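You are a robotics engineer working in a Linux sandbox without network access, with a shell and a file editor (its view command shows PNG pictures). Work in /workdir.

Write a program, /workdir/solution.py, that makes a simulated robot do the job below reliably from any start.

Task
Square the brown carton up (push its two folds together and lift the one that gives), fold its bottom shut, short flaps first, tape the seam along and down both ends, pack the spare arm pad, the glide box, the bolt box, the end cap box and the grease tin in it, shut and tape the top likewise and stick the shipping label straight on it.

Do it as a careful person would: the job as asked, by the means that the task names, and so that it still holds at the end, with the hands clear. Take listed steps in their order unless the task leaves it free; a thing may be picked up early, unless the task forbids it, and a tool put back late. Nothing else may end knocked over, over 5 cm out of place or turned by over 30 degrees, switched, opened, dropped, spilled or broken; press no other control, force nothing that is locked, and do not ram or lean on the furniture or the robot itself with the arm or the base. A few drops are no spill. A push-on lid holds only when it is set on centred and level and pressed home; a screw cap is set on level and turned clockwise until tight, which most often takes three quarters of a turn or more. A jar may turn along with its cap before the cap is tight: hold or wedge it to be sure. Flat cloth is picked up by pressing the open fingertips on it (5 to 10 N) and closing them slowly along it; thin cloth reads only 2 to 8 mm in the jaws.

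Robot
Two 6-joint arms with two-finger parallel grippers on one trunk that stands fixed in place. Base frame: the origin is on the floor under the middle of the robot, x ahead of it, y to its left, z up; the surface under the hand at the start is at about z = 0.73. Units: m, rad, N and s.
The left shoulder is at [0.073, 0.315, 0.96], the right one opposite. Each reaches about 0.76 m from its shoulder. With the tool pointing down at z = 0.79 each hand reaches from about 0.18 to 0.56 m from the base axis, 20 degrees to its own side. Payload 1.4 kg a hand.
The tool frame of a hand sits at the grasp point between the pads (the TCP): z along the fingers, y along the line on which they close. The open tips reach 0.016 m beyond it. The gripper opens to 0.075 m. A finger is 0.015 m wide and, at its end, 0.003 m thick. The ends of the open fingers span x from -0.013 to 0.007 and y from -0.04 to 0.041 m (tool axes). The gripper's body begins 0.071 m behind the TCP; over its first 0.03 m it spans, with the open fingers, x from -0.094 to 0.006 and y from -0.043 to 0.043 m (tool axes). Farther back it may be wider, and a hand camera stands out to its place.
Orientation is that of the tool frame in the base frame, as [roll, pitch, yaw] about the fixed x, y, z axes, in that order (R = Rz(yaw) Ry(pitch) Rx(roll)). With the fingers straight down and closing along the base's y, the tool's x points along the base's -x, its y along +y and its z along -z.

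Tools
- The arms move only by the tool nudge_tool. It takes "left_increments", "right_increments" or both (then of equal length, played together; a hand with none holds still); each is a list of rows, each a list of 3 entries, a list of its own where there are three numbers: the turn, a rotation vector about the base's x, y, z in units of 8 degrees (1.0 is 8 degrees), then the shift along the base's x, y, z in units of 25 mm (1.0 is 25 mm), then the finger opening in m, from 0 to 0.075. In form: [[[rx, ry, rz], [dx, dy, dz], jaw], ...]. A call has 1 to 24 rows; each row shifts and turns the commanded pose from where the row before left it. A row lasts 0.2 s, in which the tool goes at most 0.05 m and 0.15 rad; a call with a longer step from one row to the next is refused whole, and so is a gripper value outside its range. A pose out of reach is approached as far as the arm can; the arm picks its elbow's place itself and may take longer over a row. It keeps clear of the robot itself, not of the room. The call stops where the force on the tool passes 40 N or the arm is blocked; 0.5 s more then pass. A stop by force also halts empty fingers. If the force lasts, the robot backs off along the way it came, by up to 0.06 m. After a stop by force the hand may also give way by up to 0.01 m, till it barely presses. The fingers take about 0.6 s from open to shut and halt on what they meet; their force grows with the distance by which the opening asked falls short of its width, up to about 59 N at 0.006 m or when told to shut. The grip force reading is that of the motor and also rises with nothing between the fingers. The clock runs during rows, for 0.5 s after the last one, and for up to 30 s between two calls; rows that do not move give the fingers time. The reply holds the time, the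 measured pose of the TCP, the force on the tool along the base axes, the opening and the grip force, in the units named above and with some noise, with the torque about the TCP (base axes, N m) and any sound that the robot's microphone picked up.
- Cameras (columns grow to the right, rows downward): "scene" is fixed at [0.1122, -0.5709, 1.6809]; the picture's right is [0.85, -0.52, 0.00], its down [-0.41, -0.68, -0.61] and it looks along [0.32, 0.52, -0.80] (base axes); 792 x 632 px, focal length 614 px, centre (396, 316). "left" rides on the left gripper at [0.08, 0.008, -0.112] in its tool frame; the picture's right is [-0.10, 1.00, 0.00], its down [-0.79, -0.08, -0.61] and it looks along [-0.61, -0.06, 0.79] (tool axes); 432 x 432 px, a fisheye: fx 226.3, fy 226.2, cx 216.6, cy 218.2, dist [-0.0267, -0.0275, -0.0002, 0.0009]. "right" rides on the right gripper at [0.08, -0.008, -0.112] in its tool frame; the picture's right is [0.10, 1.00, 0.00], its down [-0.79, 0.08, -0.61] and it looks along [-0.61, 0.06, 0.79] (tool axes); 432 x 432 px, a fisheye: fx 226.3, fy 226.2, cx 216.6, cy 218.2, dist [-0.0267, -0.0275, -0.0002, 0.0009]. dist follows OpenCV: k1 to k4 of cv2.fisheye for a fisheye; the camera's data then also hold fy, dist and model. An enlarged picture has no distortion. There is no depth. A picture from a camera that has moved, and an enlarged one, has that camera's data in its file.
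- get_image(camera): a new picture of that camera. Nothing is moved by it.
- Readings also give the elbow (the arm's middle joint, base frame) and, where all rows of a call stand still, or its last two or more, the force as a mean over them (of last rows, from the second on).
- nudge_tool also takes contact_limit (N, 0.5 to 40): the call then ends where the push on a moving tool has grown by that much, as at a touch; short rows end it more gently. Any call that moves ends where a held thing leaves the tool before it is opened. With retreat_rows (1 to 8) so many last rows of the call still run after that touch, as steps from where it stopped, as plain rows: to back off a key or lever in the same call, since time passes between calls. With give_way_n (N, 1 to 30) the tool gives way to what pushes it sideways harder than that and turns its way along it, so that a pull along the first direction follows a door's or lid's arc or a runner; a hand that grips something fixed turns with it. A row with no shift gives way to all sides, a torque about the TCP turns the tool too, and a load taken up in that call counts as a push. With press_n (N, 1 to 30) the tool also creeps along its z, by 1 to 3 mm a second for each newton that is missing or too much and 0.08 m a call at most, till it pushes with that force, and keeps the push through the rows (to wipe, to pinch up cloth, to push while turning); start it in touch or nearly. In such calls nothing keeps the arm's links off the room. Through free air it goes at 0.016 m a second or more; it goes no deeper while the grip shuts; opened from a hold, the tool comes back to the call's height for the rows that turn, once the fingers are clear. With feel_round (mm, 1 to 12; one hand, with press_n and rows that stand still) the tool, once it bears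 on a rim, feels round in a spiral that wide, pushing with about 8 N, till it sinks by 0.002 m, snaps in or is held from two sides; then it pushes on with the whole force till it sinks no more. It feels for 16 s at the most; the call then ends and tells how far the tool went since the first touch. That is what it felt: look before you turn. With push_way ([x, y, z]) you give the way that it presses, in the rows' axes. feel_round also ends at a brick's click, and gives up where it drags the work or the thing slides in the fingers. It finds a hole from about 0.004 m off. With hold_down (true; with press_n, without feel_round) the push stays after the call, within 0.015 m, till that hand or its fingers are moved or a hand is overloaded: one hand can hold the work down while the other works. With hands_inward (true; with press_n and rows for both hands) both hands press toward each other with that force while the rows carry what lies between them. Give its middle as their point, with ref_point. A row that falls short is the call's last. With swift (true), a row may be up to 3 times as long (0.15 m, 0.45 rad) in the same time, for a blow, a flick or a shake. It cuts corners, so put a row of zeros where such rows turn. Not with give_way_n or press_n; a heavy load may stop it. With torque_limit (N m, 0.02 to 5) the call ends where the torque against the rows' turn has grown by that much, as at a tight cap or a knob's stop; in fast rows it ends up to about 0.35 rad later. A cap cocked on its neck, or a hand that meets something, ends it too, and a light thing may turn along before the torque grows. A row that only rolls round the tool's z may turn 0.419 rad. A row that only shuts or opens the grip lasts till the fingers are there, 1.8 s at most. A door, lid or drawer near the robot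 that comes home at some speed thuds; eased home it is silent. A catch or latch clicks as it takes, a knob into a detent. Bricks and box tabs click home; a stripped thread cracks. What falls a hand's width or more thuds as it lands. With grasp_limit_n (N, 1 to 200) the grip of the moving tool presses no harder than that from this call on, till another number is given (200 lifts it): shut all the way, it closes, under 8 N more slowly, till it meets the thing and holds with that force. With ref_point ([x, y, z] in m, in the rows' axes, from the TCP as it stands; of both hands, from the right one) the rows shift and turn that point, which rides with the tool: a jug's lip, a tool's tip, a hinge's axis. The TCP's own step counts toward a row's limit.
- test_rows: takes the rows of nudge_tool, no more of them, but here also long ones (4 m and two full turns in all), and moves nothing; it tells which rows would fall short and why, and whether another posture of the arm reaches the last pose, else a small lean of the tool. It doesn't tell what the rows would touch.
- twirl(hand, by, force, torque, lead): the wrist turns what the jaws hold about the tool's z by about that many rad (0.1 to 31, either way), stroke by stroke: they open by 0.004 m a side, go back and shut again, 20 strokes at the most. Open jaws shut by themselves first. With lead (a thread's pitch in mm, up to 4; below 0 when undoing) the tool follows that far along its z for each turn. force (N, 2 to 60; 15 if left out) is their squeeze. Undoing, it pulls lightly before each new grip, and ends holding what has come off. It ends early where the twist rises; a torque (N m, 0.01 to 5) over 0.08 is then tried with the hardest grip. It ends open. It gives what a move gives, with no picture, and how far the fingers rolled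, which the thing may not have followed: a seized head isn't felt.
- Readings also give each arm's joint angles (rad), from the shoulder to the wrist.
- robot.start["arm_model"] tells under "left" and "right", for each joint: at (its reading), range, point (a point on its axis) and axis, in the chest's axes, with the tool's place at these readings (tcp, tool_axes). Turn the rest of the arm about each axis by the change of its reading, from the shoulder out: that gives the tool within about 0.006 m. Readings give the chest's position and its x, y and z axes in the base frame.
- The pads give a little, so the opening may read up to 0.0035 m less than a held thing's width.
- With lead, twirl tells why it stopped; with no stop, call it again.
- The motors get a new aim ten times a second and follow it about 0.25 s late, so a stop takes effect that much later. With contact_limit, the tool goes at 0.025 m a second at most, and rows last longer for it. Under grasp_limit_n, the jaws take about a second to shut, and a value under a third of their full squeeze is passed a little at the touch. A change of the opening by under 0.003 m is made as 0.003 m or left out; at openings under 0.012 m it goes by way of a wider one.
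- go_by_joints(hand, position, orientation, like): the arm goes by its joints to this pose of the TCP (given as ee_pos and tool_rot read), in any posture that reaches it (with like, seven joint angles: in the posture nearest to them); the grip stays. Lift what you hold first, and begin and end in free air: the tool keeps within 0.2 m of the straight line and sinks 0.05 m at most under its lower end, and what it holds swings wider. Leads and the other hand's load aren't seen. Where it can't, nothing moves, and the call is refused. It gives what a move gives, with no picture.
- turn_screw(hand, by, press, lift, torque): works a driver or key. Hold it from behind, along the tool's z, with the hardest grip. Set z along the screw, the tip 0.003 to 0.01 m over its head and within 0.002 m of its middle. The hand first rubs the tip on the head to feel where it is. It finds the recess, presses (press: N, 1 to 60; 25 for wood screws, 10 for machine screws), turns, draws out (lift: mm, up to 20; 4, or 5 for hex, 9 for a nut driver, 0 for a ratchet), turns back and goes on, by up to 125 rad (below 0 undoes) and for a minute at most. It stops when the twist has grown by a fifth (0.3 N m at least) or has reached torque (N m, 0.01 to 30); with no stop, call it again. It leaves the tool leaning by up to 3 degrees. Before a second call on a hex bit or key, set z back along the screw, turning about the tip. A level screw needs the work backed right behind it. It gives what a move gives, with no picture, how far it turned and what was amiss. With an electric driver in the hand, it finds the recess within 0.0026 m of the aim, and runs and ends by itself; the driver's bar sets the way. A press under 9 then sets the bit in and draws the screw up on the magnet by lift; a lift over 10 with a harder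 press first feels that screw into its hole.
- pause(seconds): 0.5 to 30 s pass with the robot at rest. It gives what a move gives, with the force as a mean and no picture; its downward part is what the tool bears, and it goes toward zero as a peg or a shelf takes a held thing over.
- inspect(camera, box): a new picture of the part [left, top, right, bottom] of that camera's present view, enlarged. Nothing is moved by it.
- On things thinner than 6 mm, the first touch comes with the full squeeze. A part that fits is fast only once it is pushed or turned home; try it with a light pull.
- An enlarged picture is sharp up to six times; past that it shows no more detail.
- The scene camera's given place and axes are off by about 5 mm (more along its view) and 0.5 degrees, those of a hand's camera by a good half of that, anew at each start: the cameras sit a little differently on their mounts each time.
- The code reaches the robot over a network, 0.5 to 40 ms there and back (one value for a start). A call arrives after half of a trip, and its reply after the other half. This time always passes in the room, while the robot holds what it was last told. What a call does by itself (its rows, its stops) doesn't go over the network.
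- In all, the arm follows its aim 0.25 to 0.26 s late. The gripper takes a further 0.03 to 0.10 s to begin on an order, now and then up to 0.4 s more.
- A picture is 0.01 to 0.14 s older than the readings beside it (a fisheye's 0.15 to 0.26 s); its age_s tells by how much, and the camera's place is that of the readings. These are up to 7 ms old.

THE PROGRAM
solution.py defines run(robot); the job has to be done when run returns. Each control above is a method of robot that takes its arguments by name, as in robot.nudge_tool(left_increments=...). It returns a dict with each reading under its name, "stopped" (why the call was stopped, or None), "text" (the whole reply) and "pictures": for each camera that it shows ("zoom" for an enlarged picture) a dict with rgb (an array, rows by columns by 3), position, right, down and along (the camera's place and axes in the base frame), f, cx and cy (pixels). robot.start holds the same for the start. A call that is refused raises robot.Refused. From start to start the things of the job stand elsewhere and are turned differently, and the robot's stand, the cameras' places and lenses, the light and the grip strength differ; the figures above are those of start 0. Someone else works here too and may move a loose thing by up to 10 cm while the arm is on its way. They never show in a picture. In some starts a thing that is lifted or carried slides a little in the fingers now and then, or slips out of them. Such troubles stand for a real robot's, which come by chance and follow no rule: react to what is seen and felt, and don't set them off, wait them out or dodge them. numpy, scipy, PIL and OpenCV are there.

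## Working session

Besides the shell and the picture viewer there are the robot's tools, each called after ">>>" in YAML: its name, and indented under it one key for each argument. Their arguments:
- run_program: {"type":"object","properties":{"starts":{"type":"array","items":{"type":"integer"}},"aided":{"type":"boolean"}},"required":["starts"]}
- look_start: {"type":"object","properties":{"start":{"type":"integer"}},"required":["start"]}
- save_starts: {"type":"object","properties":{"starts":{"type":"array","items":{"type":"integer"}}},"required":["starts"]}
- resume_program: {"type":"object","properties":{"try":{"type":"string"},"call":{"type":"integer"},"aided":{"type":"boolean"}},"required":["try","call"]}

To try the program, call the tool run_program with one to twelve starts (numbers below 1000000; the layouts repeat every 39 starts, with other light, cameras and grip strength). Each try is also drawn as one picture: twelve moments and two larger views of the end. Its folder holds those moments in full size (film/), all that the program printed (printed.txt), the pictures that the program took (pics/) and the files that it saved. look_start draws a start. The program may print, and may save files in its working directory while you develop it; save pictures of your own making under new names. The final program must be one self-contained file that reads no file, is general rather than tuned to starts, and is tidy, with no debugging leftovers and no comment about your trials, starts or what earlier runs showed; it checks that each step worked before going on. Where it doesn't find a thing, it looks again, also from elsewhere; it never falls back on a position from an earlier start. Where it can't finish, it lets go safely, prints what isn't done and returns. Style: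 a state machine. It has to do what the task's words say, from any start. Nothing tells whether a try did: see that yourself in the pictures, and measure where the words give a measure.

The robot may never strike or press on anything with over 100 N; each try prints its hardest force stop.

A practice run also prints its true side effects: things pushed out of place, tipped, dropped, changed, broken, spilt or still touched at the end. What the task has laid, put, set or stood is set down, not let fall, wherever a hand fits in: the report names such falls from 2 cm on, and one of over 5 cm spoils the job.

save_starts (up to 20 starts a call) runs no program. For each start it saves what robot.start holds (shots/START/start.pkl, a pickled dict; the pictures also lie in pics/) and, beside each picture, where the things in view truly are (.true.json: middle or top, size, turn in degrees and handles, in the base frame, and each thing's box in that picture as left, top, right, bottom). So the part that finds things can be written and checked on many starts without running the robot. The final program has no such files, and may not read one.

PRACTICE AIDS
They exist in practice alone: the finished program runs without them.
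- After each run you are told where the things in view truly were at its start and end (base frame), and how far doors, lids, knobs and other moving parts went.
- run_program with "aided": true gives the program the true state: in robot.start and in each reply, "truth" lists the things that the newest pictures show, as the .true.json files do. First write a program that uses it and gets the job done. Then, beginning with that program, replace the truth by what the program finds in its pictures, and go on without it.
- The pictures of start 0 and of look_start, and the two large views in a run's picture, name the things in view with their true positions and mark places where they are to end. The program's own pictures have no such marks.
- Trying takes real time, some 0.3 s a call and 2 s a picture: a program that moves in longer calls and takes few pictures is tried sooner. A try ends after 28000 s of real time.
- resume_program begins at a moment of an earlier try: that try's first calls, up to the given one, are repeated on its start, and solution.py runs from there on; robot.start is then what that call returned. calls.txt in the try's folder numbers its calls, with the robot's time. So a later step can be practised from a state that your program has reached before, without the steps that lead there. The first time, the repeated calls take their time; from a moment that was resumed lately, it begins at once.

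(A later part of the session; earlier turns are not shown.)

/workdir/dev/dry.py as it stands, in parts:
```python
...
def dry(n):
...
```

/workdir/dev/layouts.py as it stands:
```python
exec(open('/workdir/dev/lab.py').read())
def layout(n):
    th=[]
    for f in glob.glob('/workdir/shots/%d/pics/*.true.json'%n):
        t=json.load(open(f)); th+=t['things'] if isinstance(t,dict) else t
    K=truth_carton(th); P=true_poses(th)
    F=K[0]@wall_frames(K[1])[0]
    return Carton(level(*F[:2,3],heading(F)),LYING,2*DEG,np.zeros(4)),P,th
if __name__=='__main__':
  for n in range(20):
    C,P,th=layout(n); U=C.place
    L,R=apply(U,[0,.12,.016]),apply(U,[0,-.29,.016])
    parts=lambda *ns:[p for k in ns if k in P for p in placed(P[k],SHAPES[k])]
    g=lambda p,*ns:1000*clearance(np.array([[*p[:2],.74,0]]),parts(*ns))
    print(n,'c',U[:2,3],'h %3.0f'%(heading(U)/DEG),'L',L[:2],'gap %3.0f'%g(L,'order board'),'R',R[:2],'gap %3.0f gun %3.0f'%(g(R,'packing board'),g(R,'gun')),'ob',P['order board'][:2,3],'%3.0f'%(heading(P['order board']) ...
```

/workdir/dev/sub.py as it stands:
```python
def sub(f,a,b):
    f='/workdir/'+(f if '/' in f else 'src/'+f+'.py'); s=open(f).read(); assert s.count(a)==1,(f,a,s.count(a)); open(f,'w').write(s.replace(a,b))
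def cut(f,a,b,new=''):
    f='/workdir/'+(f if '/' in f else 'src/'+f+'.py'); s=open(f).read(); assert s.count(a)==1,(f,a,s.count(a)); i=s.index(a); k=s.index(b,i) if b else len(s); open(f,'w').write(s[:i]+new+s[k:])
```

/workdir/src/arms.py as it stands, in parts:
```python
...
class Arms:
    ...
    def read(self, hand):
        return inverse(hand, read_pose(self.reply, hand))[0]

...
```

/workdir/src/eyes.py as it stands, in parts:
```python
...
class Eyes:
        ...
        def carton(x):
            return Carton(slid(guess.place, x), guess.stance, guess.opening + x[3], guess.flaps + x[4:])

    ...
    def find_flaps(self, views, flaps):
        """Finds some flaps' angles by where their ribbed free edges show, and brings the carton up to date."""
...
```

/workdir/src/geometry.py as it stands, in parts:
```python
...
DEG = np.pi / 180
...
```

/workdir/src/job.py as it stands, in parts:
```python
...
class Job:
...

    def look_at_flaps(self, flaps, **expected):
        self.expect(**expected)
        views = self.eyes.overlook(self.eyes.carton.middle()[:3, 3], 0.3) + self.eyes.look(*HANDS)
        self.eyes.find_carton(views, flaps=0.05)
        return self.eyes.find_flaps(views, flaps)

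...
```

```bash
cd /workdir; cat dev/dry.py
```

```text
"""dry run of job states on a saved layout with a perfect fake robot and perfect eyes; reports reach margins and clearances"""
exec(open('/workdir/dev/layouts.py').read().split("if __name__")[0])
class Ideal:
    class Refused(Exception): pass
    def __init__(s,n): s.start=start_of(n); s.calls=0; s.rows=0; s.width=0.003
    def reply(s):
        r={'stopped':None,'text':''}
        for h in HANDS:
            a=s.arms[h]; T=forward(h,a.angles(a.goal)[0])[0]
            r[h+'_ee_pos']=T[:3,3]; r[h+'_tool_rot']=Rotation.from_matrix(T[:3,:3]).as_euler('xyz'); r[h+'_opening']=max(a.jaw,s.width); r['heard']='rip, snap' if 0 else None; r[h+'_joint angles']=0
        return r
    def nudge_tool(s,**k): s.calls+=1; s.rows+=len(next(iter(k.values()))); return s.reply()
    def pause(s,**k): return s.reply()
    go_by_joints=pause
def fine(jaw):
    zs=np.linspace(0.016,-0.07,12); far=np.interp(-zs,-FINGER[:,0],FINGER[:,1]); th=np.interp(-zs,-FINGER[:,0],FINGER[:,2])
    return np.array([(x,sd*(jaw/2+k*t),z,0) for z,f,t in zip(zs,far,th) for x in np.linspace(f,0.006,4) for sd in(-1,1) for k in(0,1)])
def dry(n):
    C,P,th=layout(n); r=Ideal(n); j=Job(r); r.arms=j.arms; j.eyes.things=dict(P); j.eyes.carton=C
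    j.eyes.look=lambda *c:[]; j.eyes.overlook=lambda *a:[]; j.eyes.first_look=j.eyes.find_small_things=lambda v:0; j.eyes.calibrate=lambda *a:1
    def find(views,guesses=None,**k):
        if guesses: j.eyes.carton=guesses[{'squeeze':1,'square_up':2,'fold_long':1}.get(j.state,0)]
        return j.eyes.carton
    j.eyes.find_carton=find; j.eyes.find_held=lambda *a:0
    def findthing(name,views): r.width=HANDLING.get(name,[0.003])[0]; return j.eyes.things[name]
    j.eyes.find=findthing
    for k in('order board','packing board','gun','feeder','label'):
        if k in P: j.eyes.things[k]=slid(P[k],(0,0,-np.pi*np.round(heading(P[k])/np.pi)))
    play=j.arms.play; j.worst={}; j.tag=''
    def watch(paths,jaws=None,*a,**k):
        A=j.arms; n=max(map(len,paths.values())); line=sys._getframe(1)
        while 'job.py' not in line.f_code.co_filename or line.f_code.co_name in('travel','park'): line=line.f_back
        around=j.eyes.parts('carton',*[x.held.name for x in A.arm.values() if x.held],*j.ignore,*{'take':[line.f_locals.get('name')],'put':[line.f_locals.get('name')]+(['packing board'] if line.f_locals.get('name')=='gun' else []),'put_gun':['gun'],'pack':j.packed+[line.f_locals.get('name')],'label':['label'],'press_label':['label']}.get(line.f_code.co_name,[]),*(['order board']+list(ITEMS) if j.state.endswith('board') and line.f_code.co_name in('haul','drag') else []))
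        for i in range(n):
            T={h:paths[h][min(i,len(paths[h])-1)] if h in paths else A[h].goal for h in HANDS}; q={h:A[h].angles(T[h]) for h in HANDS}
            jw={h:np.atleast_1d((jaws or {}).get(h,A[h].jaw)) for h in HANDS}; jw={h:v[min(i,len(v)-1)] for h,v in jw.items()}
            B={h:A[h].balls(q[h][0],jw[h]) for h in HANDS}; w={}; pts={}
            for h in HANDS:
                w['reach '+h[0]]=q[h][1]; pts[h]=np.vstack([B[h][UPPER_BALLS:ARM_BALLS+len(PALM)],moved(T[h],fine(jw[h])),B[h][ARM_BALLS+len(PALM)+2*len(FINGER_BALLS):]]); w['around '+h[0]]=clearance(pts[h],around); w['trunk '+h[0]]=clearance(B[h][UPPER_BALLS:],TRUNK[:1]); w['mast '+h[0]]=clearance(B[h][UPPER_BALLS:],TRUNK[1:])
                w['table '+h[0]]=clearance(B[h][UPPER_BALLS:ARM_BALLS+len(PALM)],FIXED[2:3]); w['self '+h[0]]=ball_gap(B[h][:UPPER_BALLS],B[h][ARM_BALLS:])
            w['arms']=ball_gap(B['left'],B['right'])
            for key,v in w.items():
                if v<j.worst.get(key,(9,))[0]:
                    why=''; h={'l':'left','r':'right'}.get(key[-1])
                    if 'reach' in key: d=np.r_[q[h][0]-JOINT_LOW,JOINT_HIGH-q[h][0]]; why=' %s%d'%('-+'[d.argmin()//6],d.argmin()%6) if d.min()<v+1e-6 else ' far'
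                    if 'around' in key and v<0.004: b=pts[h]; near=min((k for k in j.eyes.things if any(p.pose is not None and np.allclose(p.pose,placed(j.eyes.things[k],SHAPES[k])[0].pose) for p in around)),key=lambda k:clearance(b,placed(j.eyes.things[k],SHAPES[k]))); why=' '+near[:7]
                    j.worst[key]=(v,line.f_lineno,why)
        return play(paths,jaws,*a,**k)
    j.arms.play=watch; j.ignore=()
    return j
def report(j,n,state):
    bad={k:v for k,v in j.worst.items() if v[0]<(0.04 if 'reach' in k else 0.03 if 'trunk' in k else 0.004)}; j.worst={}
    if bad: print(n,state,'; '.join('%s %.3f@%d%s'%(k,*v) for k,v in bad.items()))
def go(n,stop=None):
    j=dry(n); st='survey'
    while st and st!=stop:
        j.state=st
        try: nxt=getattr(j,st)()
        except Trouble as t:
            import traceback; print(n,st,'TROUBLE',t,[f.lineno for f in traceback.extract_tb(t.__traceback__) if 'job.py' in f.filename]); return j
        report(j,n,st); st=nxt
    return j
if __name__=='__main__' and len(sys.argv)>1:
    for n in sys.argv[1:]: j=go(int(n)); print(n,'calls',j.arms.robot.calls,'rows',j.arms.robot.rows)
```

```bash
cd /workdir; python3 - <<'E'
exec(open('/workdir/dev/sub.py').read())
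sub('dev/dry.py',"j.eyes.find_held=lambda *a:0","j.eyes.find_held=j.eyes.sight_fingertips=lambda *a:1; j.eyes.find_flaps=lambda v,f:j.eyes.carton.flaps[f]/DEG")
sub('dev/dry.py',"in('travel','park')","in('travel','park','go_to_carton')")
E
dev/dd 19 2 2>&1 | tail -20;  python3 dev/build.py
```

```text
  File "/workdir/dev/dry.py", line 58, in go
    try: nxt=getattr(j,st)()
             ~~~~~~~~~~~~~^^
  File "/workdir/src/job.py", line 445, in fold_short
    if self.look_at_flaps([1, 3], opening=np.pi / 2, flaps=vec(0, 90, 0, 90) * DEG).min() < 80:
       ~~~~~~~~~~~~~~~~~~^^^^^^^^^^^^^^^^^^^^^^^^^^^^^^^^^^^^^^^^^^^^^^^^^^^^^^^^^^
TypeError: Job.look_at_flaps() got multiple values for argument 'flaps'
2 squeeze around l -0.005@330 end cap; around r -0.001@283 packing
2 square_up around l -0.004@283 end cap
2 stand_up reach l -0.035@398 +3
Traceback (most recent call last):
  File "/workdir/dev/dry.py", line 64, in <module>
  File "/workdir/dev/dry.py", line 58, in go
    try: nxt=getattr(j,st)()
             ~~~~~~~~~~~~~^^
  File "/workdir/src/job.py", line 445, in fold_short
    if self.look_at_flaps([1, 3], opening=np.pi / 2, flaps=vec(0, 90, 0, 90) * DEG).min() < 80:
       ~~~~~~~~~~~~~~~~~~^^^^^^^^^^^^^^^^^^^^^^^^^^^^^^^^^^^^^^^^^^^^^^^^^^^^^^^^^^
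TypeError: Job.look_at_flaps() got multiple values for argument 'flaps'
```

```bash
cd /workdir; python3 - <<'E'
exec(open('/workdir/dev/sub.py').read())
sub('job',"def look_at_flaps(self, flaps, **expected):","def look_at_flaps(self, which, **expected):")
sub('job',"return self.eyes.find_flaps(views, flaps)","return self.eyes.find_flaps(views, which)")
E
dev/dd 19 2 2>&1 | tail -20;  python3 dev/build.py RETRIES=1
```

```text
19 turn_gun around r 0.000@118 label
19 centre reach l 0.035@146 far
19 squeeze around r -0.005@283 gun
19 stand_up trunk r 0.023@385
19 tape around r 0.004@95 label
19 tape around r 0.004@95 label; trunk r 0.020@506
19 return_gun around r 0.000@95 label
2 squeeze around l -0.005@330 end cap; around r -0.001@283 packing
2 square_up around l -0.004@283 end cap
2 stand_up reach l -0.035@398 +3
```

>>> run_program:
  starts: [19,2,5]
  aided: true

```text
start 19: the program ran to its end; ended at 557 s after 400 calls; force stops 0; side effects: none; picture: runs/073_start19/film.png
truly, at the start (base frame, m): brown carton middle [0.422, 0.183, 0.732], turned -85.0 degrees; spare arm pad middle [0.581, 0.434, 0.754], turned -98.0 degrees; brown carton inside top [0.378, 0.179, 0.818], turned -85.0 degrees; glide box middle [0.379, 0.504, 0.761], turned -98.0 degrees; bolt box middle [0.473, 0.495, 0.757], turned -98.0 degrees; end cap box middle [0.365, 0.41, 0.759], turned -8.0 degrees; grease tin middle [0.47, 0.399, 0.757], turned -98.0 degrees; shipping label middle [0.483, -0.366, 0.817], turned -107.0 degrees; brown carton back bottom flap middle [0.344, 0.006, 0.742], turned to 0.0 degrees (shut 90.0, open 0.0); brown carton back wall middle [0.438, 0.014, 0.742], turned to 178.0 degrees (shut 90.0, open 0.0); brown carton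 front bottom flap middle [0.329, 0.175, 0.732], turned to 0.0 degrees (shut 90.0, open 0.0); brown carton left bottom flap middle [0.33, 0.21, 0.739], turned to 0.0 degrees (shut 90.0, open 0.0); brown carton left wall middle [0.419, 0.218, 0.739], turned to 2.0 degrees (shut 90.0, open 0.0); brown carton back top flap middle [0.531, 0.023, 0.742], turned to 0.0 degrees (shut 90.0, open 0.0); teal work t-shirt middle [0.477, 0.772, 0.774], its own corners (two of the hem, then the upper outer ends) [[0.383, 0.764, 0.734], [0.488, 0.792, 0.732], [0.397, 0.644, 0.742], [0.408, 0.832, 0.731]], the middle of its top edge [0.588, 0.74, 0.734], 12% lying open; brown carton front top flap middle [0.516, 0.192, 0.732], turned to 0.0 degrees (shut 90.0, open 0.0)
truly, at the end (base frame, m): brown carton middle [0.341, -0.027, 0.782], turned 145.0 degrees; spare arm pad middle [0.427, 0.056, 0.749], turned 145.0 degrees; glide box middle [0.352, 0.507, 0.761], turned -99.0 degrees; bolt box middle [0.446, 0.498, 0.757], turned -99.0 degrees; end cap box middle [0.337, 0.413, 0.759], turned -9.0 degrees; grease tin middle [0.442, 0.403, 0.757], turned -99.0 degrees; shipping label middle [0.483, -0.366, 0.817], turned -107.0 degrees; red tape gun middle [0.372, -0.301, 0.771], turned 73.0 degrees; label feeder middle [0.507, -0.373, 0.779], turned -107.0 degrees; order board middle [0.459, 0.451, 0.736], turned -99.0 degrees; brown carton right top flap middle [0.291, 0.114, 0.872], turned to -0.0 degrees (shut 90.0, open 0.0); packing board middle [0.488, -0.294, 0.736], turned -107.0 degrees; brown carton back top flap middle [0.441, 0.115, 0.876], turned to -0.4 degrees (shut 90.0, open 0.0); brown carton right wall middle [0.291, 0.114, 0.782], turned to 90.3 degrees (shut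 90.0, open 0.0); brown carton back wall middle [0.441, 0.115, 0.782], turned to 89.7 degrees (shut 90.0, open 0.0); brown carton front top flap middle [0.341, -0.026, 0.876], turned to 1.3 degrees (shut 90.0, open 0.0)
truly, parts that move: brown carton back bottom flap turns from 90 (shut) to 0 (open) degrees: 0 at the start, -1.1 to 90.5 on the way, 90.3 at the end; brown carton back wall turns from 90 (shut) to 0 (open) degrees: 178 at the start, 45 to 178 on the way, 89.7 at the end; brown carton front bottom flap turns from 90 (shut) to 0 (open) degrees: 0 at the start, -2.2 to 90.5 on the way, 90.3 at the end; brown carton left bottom flap turns from 90 (shut) to 0 (open) degrees: 0 at the start, 0 to 153.3 on the way, 90 at the end; brown carton left wall turns from 90 (shut) to 0 (open) degrees: 2 at the start, 2 to 120.3 on the way, 90.3 at the end; brown carton back top flap turns from 90 (shut) to 0 (open) degrees: 0 at the start, -0.4 to 0.8 on the way, -0.4 at the end; brown carton front top flap turns from 90 (shut) to 0 (open) degrees: 0 at the start, 0 to 1.9 on the way, 1.3 at the end; brown carton left top flap turns from 90 (shut) to 0 (open) degrees: 0 at the start, -5.7 to 0 on the way, -1.1 at the end
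pack: stopped in row 5 (left hand): the arm was blocked (forearm on something outside); the commanded pose is now the measured one
pack: stopped in row 5 (left hand): the arm was blocked (forearm on something outside); the commanded pose is now the measured one

start 2: the program ran to its end; ended at 532 s after 382 calls; force stops 1, the hardest at 84 N; side effects: order board was pushed out of place; picture: runs/073_start2/film.png
truly, at the start (base frame, m): brown carton middle [0.418, 0.022, 0.732], turned -82.0 degrees; spare arm pad middle [0.763, 0.298, 0.754], turned -86.0 degrees; brown carton inside top [0.374, 0.016, 0.818], turned -82.0 degrees; glide box middle [0.551, 0.322, 0.761], turned -86.0 degrees; bolt box middle [0.645, 0.334, 0.757], turned -86.0 degrees; end cap box middle [0.558, 0.227, 0.759], turned 4.0 degrees; grease tin middle [0.662, 0.24, 0.757], turned -86.0 degrees; shipping label middle [0.533, -0.491, 0.817], turned -86.0 degrees; brown carton back bottom flap middle [0.347, -0.159, 0.742], turned to 0.0 degrees (shut 90.0, open 0.0); brown carton back wall middle [0.44, -0.146, 0.742], turned to 178.0 degrees (shut 90.0, open 0.0); brown carton front bottom flap middle [0.325, 0.01, 0.732], turned to 0.0 degrees (shut 90.0, open 0.0); brown carton left bottom flap middle [0.324, 0.045, 0.739], turned to 0.0 degrees (shut 90.0, open 0.0); teal work t-shirt middle [0.477, 0.622, 0.774], its own corners (two of the hem, then the upper outer ends) [[0.383, 0.614, 0.734], [0.488, 0.642, 0.732], [0.397, 0.494, 0.742], [0.408, 0.682, 0.731]], the middle of its top edge [0.588, 0.59, 0.734], 12% lying open; brown carton left wall middle [0.413, 0.057, 0.739], turned to 2.0 degrees (shut 90.0, open 0.0); brown carton back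 top flap middle [0.533, -0.134, 0.742], turned to 0.0 degrees (shut 90.0, open 0.0); brown carton front top flap middle [0.511, 0.035, 0.732], turned to 0.0 degrees (shut 90.0, open 0.0)
truly, at the end (base frame, m): brown carton middle [0.324, -0.063, 0.782], turned 143.0 degrees; spare arm pad middle [0.594, 0.293, 0.754], turned -88.0 degrees; glide box middle [0.382, 0.325, 0.761], turned -88.0 degrees; bolt box middle [0.477, 0.334, 0.757], turned -88.0 degrees; end cap box middle [0.385, 0.228, 0.759], turned 1.0 degrees; grease tin middle [0.491, 0.239, 0.757], turned -88.0 degrees; shipping label middle [0.533, -0.491, 0.817], turned -86.0 degrees; red tape gun middle [0.378, -0.468, 0.771], turned 45.0 degrees; packing board middle [0.513, -0.422, 0.736], turned -86.0 degrees; label feeder middle [0.559, -0.489, 0.779], turned -86.0 degrees; order board middle [0.499, 0.29, 0.736], turned -88.0 degrees; teal work t-shirt middle [0.477, 0.622, 0.774], its own corners (two of the hem, then the upper outer ends) [[0.383, 0.614, 0.734], [0.488, 0.642, 0.732], [0.397, 0.494, 0.742], [0.408, 0.682, 0.731]], the middle of its top edge [0.588, 0.59, 0.734], 12% lying open; brown carton right top flap middle [0.28, 0.081, 0.872], turned to -0.0 degrees (shut 90.0, open 0.0); brown carton front top flap middle [0.325, -0.062, 0.876], turned to 1.1 degrees (shut 90.0, open 0.0); brown carton back top flap middle [0.429, 0.076, 0.876], turned to 0.5 degrees (shut 90.0, open 0.0); brown carton left top flap middle [0.473, -0.067, 0.872], turned to -0.0 degrees (shut 90.0, open 0.0)
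truly, parts that move: brown carton back bottom flap turns from 90 (shut) to 0 (open) degrees: 0 at the start, -1.5 to 90.5 on the way, 90.4 at the end; brown carton back wall turns from 90 (shut) to 0 (open) degrees: 178 at the start, 45 to 178 on the way, 90.4 at the end; brown carton front bottom flap turns from 90 (shut) to 0 (open) degrees: 0 at the start, -4 to 90.5 on the way, 90.4 at the end; brown carton left bottom flap turns from 90 (shut) to 0 (open) degrees: 0 at the start, -1.6 to 154.1 on the way, 92.4 at the end; brown carton left wall turns from 90 (shut) to 0 (open) degrees: 2 at the start, 2 to 135 on the way, 89.6 at the end; brown carton back top flap turns from 90 (shut) to 0 (open) degrees: 0 at the start, 0 to 1.7 on the way, 0.5 at the end; brown carton front top flap turns from 90 (shut) to 0 (open) degrees: 0 at the start, 0 to 4 on the way, 1.1 at the end; brown carton right bottom flap turns from 90 (shut) to 0 (open) degrees: -0 at the start, -0.5 to 150.1 on the way, 92.1 at the end
fetch_board: stopped in row 3 (left hand): the force on the tool passed its limit at 84 N (the readings are from after the stop); the commanded pose is now the measured one
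fetch_board: the order board didn't follow

start 5: the program ran to its end; ended at 577 s after 428 calls; force stops 0; side effects: order board was pushed out of place; picture: runs/073_start5/film.png
truly, at the start (base frame, m): brown carton middle [0.44, 0.025, 0.732], turned -90.0 degrees; spare arm pad middle [0.52, 0.318, 0.754], turned 90.0 degrees; brown carton inside top [0.395, 0.025, 0.818], turned -90.0 degrees; glide box middle [0.73, 0.278, 0.761], turned 90.0 degrees; bolt box middle [0.635, 0.273, 0.757], turned 90.0 degrees; end cap box middle [0.73, 0.373, 0.759], turned 180.0 degrees; grease tin middle [0.625, 0.368, 0.757], turned 90.0 degrees; shipping label middle [0.535, -0.515, 0.817], turned -90.0 degrees; brown carton back bottom flap middle [0.346, -0.145, 0.742], turned to 0.0 degrees (shut 90.0, open 0.0); brown carton front bottom flap middle [0.346, 0.025, 0.732], turned to 0.0 degrees (shut 90.0, open 0.0); brown carton back wall middle [0.44, -0.145, 0.742], turned to 178.0 degrees (shut 90.0, open 0.0); brown carton left bottom flap middle [0.35, 0.06, 0.739], turned to 0.0 degrees (shut 90.0, open 0.0); brown carton left wall middle [0.44, 0.06, 0.739], turned to 2.0 degrees (shut 90.0, open 0.0); brown carton back top flap middle [0.534, -0.145, 0.742], turned to 0.0 degrees (shut 90.0, open 0.0); brown carton front top flap middle [0.534, 0.025, 0.732], turned to 0.0 degrees (shut 90.0, open 0.0); brown carton left top flap middle [0.53, 0.06, 0.739], turned to 0.0 degrees (shut 90.0, open 0.0)
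truly, at the end (base frame, m): brown carton middle [0.325, -0.031, 0.782], turned 143.0 degrees; spare arm pad middle [0.409, 0.054, 0.75], turned 143.0 degrees; brown carton inside top [0.377, 0.038, 0.738], turned 143.0 degrees; glide box middle [0.639, 0.278, 0.761], turned 90.0 degrees; bolt box middle [0.545, 0.274, 0.757], turned 91.0 degrees; end cap box middle [0.649, 0.375, 0.759], turned -180.0 degrees; grease tin middle [0.544, 0.37, 0.757], turned 90.0 degrees; shipping label middle [0.535, -0.516, 0.817], turned -90.0 degrees; red tape gun middle [0.385, -0.481, 0.771], turned 43.0 degrees; packing board middle [0.52, -0.445, 0.736], turned -90.0 degrees; label feeder middle [0.561, -0.515, 0.779], turned -90.0 degrees; brown carton right top flap middle [0.278, 0.112, 0.872], turned to -0.0 degrees (shut 90.0, open 0.0); teal work t-shirt middle [0.477, 0.622, 0.774], its own corners (two of the hem, then the upper outer ends) [[0.383, 0.614, 0.734], [0.488, 0.642, 0.732], [0.397, 0.494, 0.742], [0.408, 0.682, 0.731]], the middle of its top edge [0.588, 0.59, 0.734], 12% lying open; brown carton back top flap middle [0.427, 0.11, 0.876], turned to -0.0 degrees (shut 90.0, open 0.0); order board middle [0.534, 0.32, 0.736], turned 90.0 degrees; brown carton right wall middle [0.278, 0.112, 0.782], turned to 89.1 degrees (shut 90.0, open 0.0)
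truly, parts that move: brown carton back bottom flap turns from 90 (shut) to 0 (open) degrees: 0 at the start, -1.5 to 90.4 on the way, 90.3 at the end; brown carton front bottom flap turns from 90 (shut) to 0 (open) degrees: 0 at the start, -3.3 to 90.5 on the way, 90.4 at the end; brown carton back wall turns from 90 (shut) to 0 (open) degrees: 178 at the start, 45 to 178 on the way, 90.9 at the end; brown carton left bottom flap turns from 90 (shut) to 0 (open) degrees: 0 at the start, -1.9 to 155.2 on the way, 90.2 at the end; brown carton left wall turns from 90 (shut) to 0 (open) degrees: 2 at the start, 2 to 114.3 on the way, 89.1 at the end; brown carton back top flap turns from 90 (shut) to 0 (open) degrees: 0 at the start, 0 to 1.5 on the way, -0 at the end; brown carton front top flap turns from 90 (shut) to 0 (open) degrees: 0 at the start, -0.1 to 3.4 on the way, 1.4 at the end; brown carton left top flap turns from 90 (shut) to 0 (open) degrees: 0 at the start, -1.3 to 0 on the way, -1.3 at the end
centre: the carton isn't between the boards
pack: the jaws don't get round the glide box
pack: the jaws don't get round the glide box
```

```bash
cd /workdir; cat dev/l; dev/l 2 210 | grep -v "roll\|f[0-9]* nearer" | cut -c1-215 | head -120
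```

```text
#!/bin/bash
# [R=run] l start-regex [width] [grep]: logs of the last run
for r in $(ls -d /workdir/runs/* | grep "/${R:-$(ls /workdir/runs | tail -1 | cut -c1-3)}" | grep -E "start(${1:-.*})$"); do echo "## $(basename $r)"; grep -E "${3:-.}" $r/log.txt | cut -c1-${2:-200}; done
## 073_start2
23 survey met 0.69 gauge  -2.2  -0.2  -0.1 mm -0.0 deg | spare 1 -0 0 | glide 1 1 1 | bolt  0 1 -4 | end c 0 2 -0 | greas 1 2 0 | label 1 -1 1 | gun 1 0 1 | packi -0 0 0 | feede 0 0 0
23 == turn_gun t=29
26 find met [0.57] gun at 0.499 -0.339 0.771 5 err 0.9 -0.0 -0.0 mm 0.5 deg
27    down75 r dp [ 1 2 -1] F [-0.1 -0.5 0.1] jaw 74.9
30    down75 r dp [-3 0 1] F [0.1 0. 0. ] jaw 74.9
33    grip r dp [ 1 0 -1] F [-0.2 -0.1 0.5] jaw 21.7
37 held met [0.51] moved [0. 0.9 3.4] turned [ 0.1 -0.7 0.1] gun at 0.398 -0.478 0.837 43 err -0.3 -2.6 -2.5 mm 0.3 deg
41    set r dp [-3 2 2] F [ 0.6 -0.5 -2.1] jaw 21.7
45 find met [0.47] gun at 0.381 -0.469 0.772 41 err 2.2 -1.6 0.5 mm 0.3 deg
45 == centre t=66
46 carton met [0.41 0.41] at 0.415 0.022 8 open 2 flaps -0/0/-0/0 err [-0. -0.1 -0. ] 0.1 tilt -0 open 2.0 bot 0/0/0/-0 top 0/0/0/?
50 carton met [0.65] at 0.417 0.023 7 open 2 flaps -0/0/-0/0 err [ 1. 1. -0.] -0.3 tilt 0 open 2.0 bot 0/0/0/-0 top 0/0/0/?
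53   haul lag [17. 2. 15. 3.] pull [0. 0. 0. 0.]
54   haul lag [2. 2. 2. 3.] pull [1.5 0.2 1.4 0.3]
55   haul lag [-2. 2. -4. -0.] pull [1.7 0.4 1.5 0.6]
56   haul lag [-2. 2. -2. -1.] pull [1.5 0.6 1.2 0.6]
57   haul lag [-3. 2. -4. -1.] pull [1.4 0.8 1. 0.5]
62 carton met [0.56] at 0.542 0.031 1 open 2 flaps -0/0/0/0 err [ 1.2 2.6 -0. ] 0.4 tilt 0 open 2.0 bot 0/0/0/-0 top 0/0/0/?
62 == squeeze t=83
66 carton met [0.56] at 0.545 0.030 0 open 2 flaps -0/0/0/0 err [ 2.7 1.6 -0. ] -0.6 tilt -0 open 2.0 bot 0/0/0/-0 top 0/0/0/?
73 clamp left [-43.8 128.8 -1.4] right [ -36.1 -285.3 4.3] floor -0.58 over 4.85 span 414.10
75 clamp left [-42.3 126.8 -1.2] right [ -36.6 -287. 7.9] floor -0.58 over 8.48 span 413.73
91    gave nearer 18.2 T[0.549 -0.039 0.781] a[1.00 0.02 0.00] b1 tilt 0 open 33.4 bot 0/-0/0/-0 top 0/0/0/-0 F [ 1 -8 -6] [0 7 0]
94    upright T[0.547 0.025 0.820] a[1.00 0.00 -0.01] b0 tilt 0 open 87.3 bot 0/-0/0/-0 top 0/0/0/-0 F [ 1 -2 -6] [0 1 1]
100 carton met [0.29 0.59] at 0.549 0.029 -1 open 21 flaps -0/0/0/-0 err [ 2.1 -1.2 0.6] -0.5 tilt 0 open 20.7 bot 1/0/0/-0 top 0/0/0/-0
100 == square_up t=125
104 carton met [0.43 0.43] at 0.550 0.030 -0 open 21 flaps -0/0/-0/0 err [ 3.7 -0.3 -0.1] -0.1 tilt 0 open 20.7 bot 1/0/0/-0 top 0/0/0/-0
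114    ninety T[0.546 0.032 0.820] a[1.00 0.00 -0.00] b0 tilt 1 open 89.3 bot 1/0/0/-0 top 0/0/0/-0 F [ 0 -1 -4] [ 0 2 -2]
119 carton met [0.36 0.25] at 0.546 -0.040 4 open 89 flaps -0/0/-0/-0 err [-0.2 3.8 -5.1] 0.3 tilt 3 open 91.4 bot 1/0/0/-0 top 0/0/0/-0
121    shifted T[0.549 -0.043 0.823] a[0.99 0.10 0.00] b6 tilt 2 open 96.8 bot 1/0/0/-0 top 0/0/0/-0 F [ 1 -3 1] [-1 3 -6]
124    alone T[0.543 -0.034 0.818] a[0.99 0.11 -0.00] b6 tilt 0 open 95.9 bot 1/0/0/-0 top 1/0/0/-0 F [ 0 0 -2] [-1 0 -2]
126    114 T[0.535 -0.001 0.806] a[0.99 0.11 0.00] b6 tilt -0 open 120.8 bot 1/0/0/-0 top 1/0/0/-0 F [ 0 0 -1] [-1 -2 -1]
128    over T[0.538 0.027 0.793] a[0.99 0.12 0.00] b7 tilt -0 open 135.0 bot 1/0/0/-0 top 1/0/0/-0 F [ 0 0 -2] [ 1 1 -5]
133 carton met [0.33 0.32 0.59 0.55] at 0.541 -0.037 7 open 82 flaps -0/0/-0/0 err [ 0.2 2.8 -0. ] 0.3 tilt -0 open 84.4 bot 1/-0/0/-0 top 1/0/0/-0
133 == stand_up t=167
138 carton met [0.66] at 0.542 -0.043 7 open 83 flaps 0/1/0/0 err [ 0.2 -0.4 0.5] 0.1 tilt -0 open 83.7 bot 1/-0/0/-0 top 1/0/0/-0
145    pinch l dp [ 1 -1 0] F [-1.2 0.2 0.6] jaw 3.0
145    pinch r dp [ 1 -3 -1] F [-1.9 0.3 1.6] jaw 3.0
146    carried l dp [ 2 0 -1] F [-0.5 0. 0.7] jaw 3.0
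146    carried r dp [ 1 -2 3] F [-0.3 0.4 -0.9] jaw 3.0
147    carried T[0.449 -0.053 0.890] a[0.65 -0.01 -0.76] b0 tilt -1 open 88.6 bot 1/1/0/0 top 1/0/0/-0 F [0 0 1] [ 0 0 -1]
154    carried l dp [0 2 3] F [-0.3 -0.1 0.2] jaw 2.7
154    carried r dp [ 2 3 11] F [ 0.4 -0.2 -2.5] jaw 3.0
155    carried T[0.419 -0.054 0.870] a[0.02 -0.01 -1.00] b47 tilt -1 open 89.9 bot 1/-2/0/-0 top 1/0/0/-0 F [0 0 0] [ 0 0 -2]
160 carton met [0.57] at 0.422 -0.052 48 open 89 flaps 0/0/0/-0 err [2. 3.6 0.9] 0.3 tilt 0 open 89.2 bot 1/-1/0/0 top 1/0/0/-0
160 == fold_short t=210
164 carton met [0.58] at 0.420 -0.050 48 open 88 flaps 2/0/0/-1 err [0.3 5.3 0.7] 0.1 tilt -0 open 89.2 bot 1/-1/0/0 top 1/0/0/-0
169    bend 137 146 T[0.421 -0.049 0.866] a[0.00 0.00 -1.00] b48 tilt 0 open 87.8 bot -2/138/0/141 top 1/0/0/-0 F [-2 3 -1] [ 2 -1 -3]
171    bend 152 150 T[0.421 -0.049 0.866] a[0.00 0.00 -1.00] b48 tilt -0 open 87.8 bot -2/154/-2/145 top 1/0/0/-0 F [-2 2 0] [ 2 -2 -3]
173    held T[0.420 -0.049 0.866] a[-0.00 -0.00 -1.00] b48 tilt -0 open 87.7 bot -2/154/-2/150 top 1/0/0/-0 F [-2 3 0] [ 1 -1 -3]
178 carton met [0.48] at 0.421 -0.047 47 open 90 flaps 1/90/-1/91 err [1. 1.7 0.9] -0.8 tilt 0 open 87.7 bot -2/98/-2/99 top 1/0/0/-0
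178   ribs best 36 score 1.94 next 1.87
178   ribs best 100 score 6.15 next 1.99
178 carton met [0.54] at 0.421 -0.047 47 open 90 flaps 0/90/-1/100 err [1.3 1.9 0.9] -0.7 tilt 0 open 87.7 bot -2/98/-2/99 top 1/0/0/-0
178 == fold_long t=264
182 carton met [0.44 0.44] at 0.418 -0.046 47 open 90 flaps -1/90/-3/100 err [-1.7 2.6 0.7] -0.6 tilt 0 open 87.7 bot -2/98/-2/99 top 0/0/2/-0
186    stroke 34 10 tips 30 10 T[0.422 -0.048 0.866] a[-0.00 -0.00 -1.00] b50 tilt 0 open 87.7 bot 11/98/29/98 top 0/0/2/-0 F [-4 -4 -3] [3 2 1]
191    stroke 30 50 tips 29 53 T[0.421 -0.050 0.866] a[-0.00 -0.00 -1.00] b51 tilt 0 open 87.7 bot 51/97/26/96 top 0/0/2/-0 F [-3 -3 -3] [ 2 2 -3]
194    stroke 50 52 tips 43 56 T[0.415 -0.052 0.866] a[-0.00 -0.00 -1.00] b51 tilt -0 open 89.8 bot 56/94/35/92 top 4/0/2/-0 F [-3 -5 -5] [ 2 2 -2]
197    stroke 90 90 tips 93 95 T[0.416 -0.050 0.866] a[-0.00 -0.00 -1.00] b51 tilt 0 open 89.7 bot 90/94/90/92 top 2/0/2/-0 F [ 0 -2 -6] [ 1 1 -5]
202 carton met [0.58] at 0.417 -0.049 51 open 90 flaps 54/90/55/90 err [0.9 1.6 0.7] -0.2 tilt 0 open 89.8 bot 54/94/54/92 top 2/0/2/-0
202   ribs best 54 score 9.92 next 6.21
202   ribs best 56 score 12.52 next 2.19
202 carton met [0.59] at 0.417 -0.049 51 open 90 flaps 55/89/55/90 err [0.9 1.6 0.7] -0.2 tilt 0 open 89.8 bot 54/94/54/92 top 2/0/2/-0
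202 == tape t=303
207 find met [0.50] gun at 0.382 -0.468 0.773 41 err 3.0 -0.8 1.9 mm 0.0 deg
208    down75 r dp [-3 0 -2] F [ 0.2 0.5 -0. ] jaw 74.5
211    down75 r dp [-2 -2 -1] F [ 0.6 0.6 -1. ] jaw 74.5
214    grip r dp [-1 0 -1] F [-0.1 0. 0.7] jaw 21.7
220 held met [0.30 0.32 0.30 0.23 0.11] moved [ 1.1 -1. -2.1] turned [ 0.1 -2.4 -0.3] gun at 0.588 -0.179 1.029 15 err 2.6 -0.9 1.8 mm 5.5 deg
220 carton met [0.64] at 0.417 -0.048 51 open 90 flaps 54/89/52/90 err [1. 2.5 0.8] -0.0 tilt 0 open 89.8 bot 54/94/54/92 top 2/0/2/-0
227 held met [0.29 0.26 0.33 0.06 0.05] moved [ 0.9 -0.2 4.1] turned [-0. 2.8 -0. ] gun at 0.589 -0.179 1.030 -39 err 2.6 -0.7 -0.2 mm -47.2 deg
227 carton met [0.61] at 0.417 -0.046 51 open 90 flaps 90/90/90/90 err [0.8 4.1 0.8] -0.6 tilt 0 open 89.6 bot 90/94/90/93 top 2/0/2/-0
232    ! nudge_tool {'heard': 'rip'}
234    ! nudge_tool {'heard': 'rip'}
236    ! nudge_tool {'heard': 'rip'}
238    ! nudge_tool {'heard': 'rip'}
241    ! nudge_tool {'heard': 'rip'}
244    ! nudge_tool {'heard': 'rip'}
246    ! nudge_tool {'heard': 'rip'}
247    ! nudge_tool {'heard': 'rip'}
250    ! nudge_tool {'heard': 'rip'}
251    ! nudge_tool {'heard': 'rip'}
256 held met [0.29 0.29 0.30 0.09 0.05] moved [-0.3 0.3 1.5] turned [-0. 0.6 -0.2] gun at 0.446 -0.063 1.074 -55 err 1.7 1.3 -1.8 mm -19.4 deg
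256 carton met [0.44 0.44] at 0.418 -0.046 51 open 90 flaps 91/90/91/90 err [2.3 2.9 0.7] 0.0 tilt 0 open 89.6 bot 90/94/90/94 top 2/0/0/-0
260    ! nudge_tool {'heard': 'rip'}
262    ! nudge_tool {'heard': 'rip'}
264    ! nudge_tool {'heard': 'rip'}
266    ! nudge_tool {'heard': 'rip'}
268    ! nudge_tool {'heard': 'rip'}
276    ! nudge_tool {'heard': 'rip'}
278    ! nudge_tool {'heard': 'rip'}
280    ! nudge_tool {'heard': 'rip'}
283    ! nudge_tool {'heard': 'snap'}
283 taped rips 18 snaps 1
287 == lay_gun t=413
291 held met [0.27 0.27 0.20 0.05 0.02] moved [ 0.7 -0.4 -6.8] turned [ 0. -3.6 0.4] gun at 0.377 -0.469 0.823 45 err 2.9 1.0 4.7 mm 0.6 deg
295    set r dp [3 1 7] F [ 0.9 0.3 -1.3] jaw 21.7
299 find met [0.43 0.42] gun at 0.379 -0.467 0.773 45 err 3.3 1.3 2.3 mm -0.0 deg
301 carton met [0.52] at 0.414 -0.045 52 open 90 flaps 91/90/92/90 err [-0.5 2.2 0.7] 0.4 tilt -0 open 89.6 bot 90/94/90/94 top 1/0/0/-0
301 == turn_over t=431
305 carton met [0.57] at 0.414 -0.042 51 open 90 flaps 91/90/92/90 err [-0.1 5.9 0.7] -0.4 tilt 0 open 89.6 bot 90/94/90/94 top 1/-0/0/-0
313    up l dp [-9 -9 11] F [-6.5 -5. 0.2] jaw 0.0
313    up r dp [ 0 2 -2] F [4.9 5.8 0.3] jaw 0.0
314    up T[0.426 -0.066 0.874] a[-0.29 0.34 0.89] b-138 tilt 27 open 89.6 bot 90/93/90/94 top 1/-0/0/-0 F [-7 -5 0] [5 6 0]
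316    down l dp [-6 -8 15] F [-6. -6.1 -0.4] jaw 0.0
316    down r dp [-2 1 -1] F [ 5.7 7. -0.3] jaw 0.0
321 carton met [0.39 0.35 0.39 0.32] at 0.410 -0.054 43 open 90 flaps 0/-0/1/1 err [1.7 0.2 2.7] -0.1 tilt -0 open 89.6 bot 90/93/90/94 top 1/-0/0/-0
321 == fetch_board t=456
322 find met [0.86] order board at 0.669 0.292 0.729 4 err 2.3 1.2 -0.8 mm 0.2 deg
326 carton met [0.60] at 0.411 -0.051 43 open 90 flaps -0/0/-4/2 err [1.9 2.5 2.6] -0.4 tilt -0 open 89.6 bot 90/93/90/92 top 1/-0/0/-0
332   haul lag [0. 1. 0. 2.] pull [0. 0. 0. 0.]
333   haul lag [ 0. 0. -0. 2.] pull [0. 0. 0. 0.1]
334   haul lag [ 2. -1. -0. 3.] pull [ 0. 0.1 -0. 0.3]
340 carton met [0.58] at 0.376 0.009 53 open 90 flaps -0/1/-3/1 err [1.5 2.2 2.7] 0.2 tilt 0 open 89.6 bot 90/92/90/92 top 1/-0/0/-0
344 find met [0.58] order board at 0.668 0.293 0.730 4 err 0.7 2.4 0.5 mm 0.1 deg
347   haul lag [-23. -0.] pull [0. 0.]
348   haul lag [-17. 1.] pull [-2.1 -0. ]
349   haul lag [-7. -0.] pull [-3.6 0.1]
```

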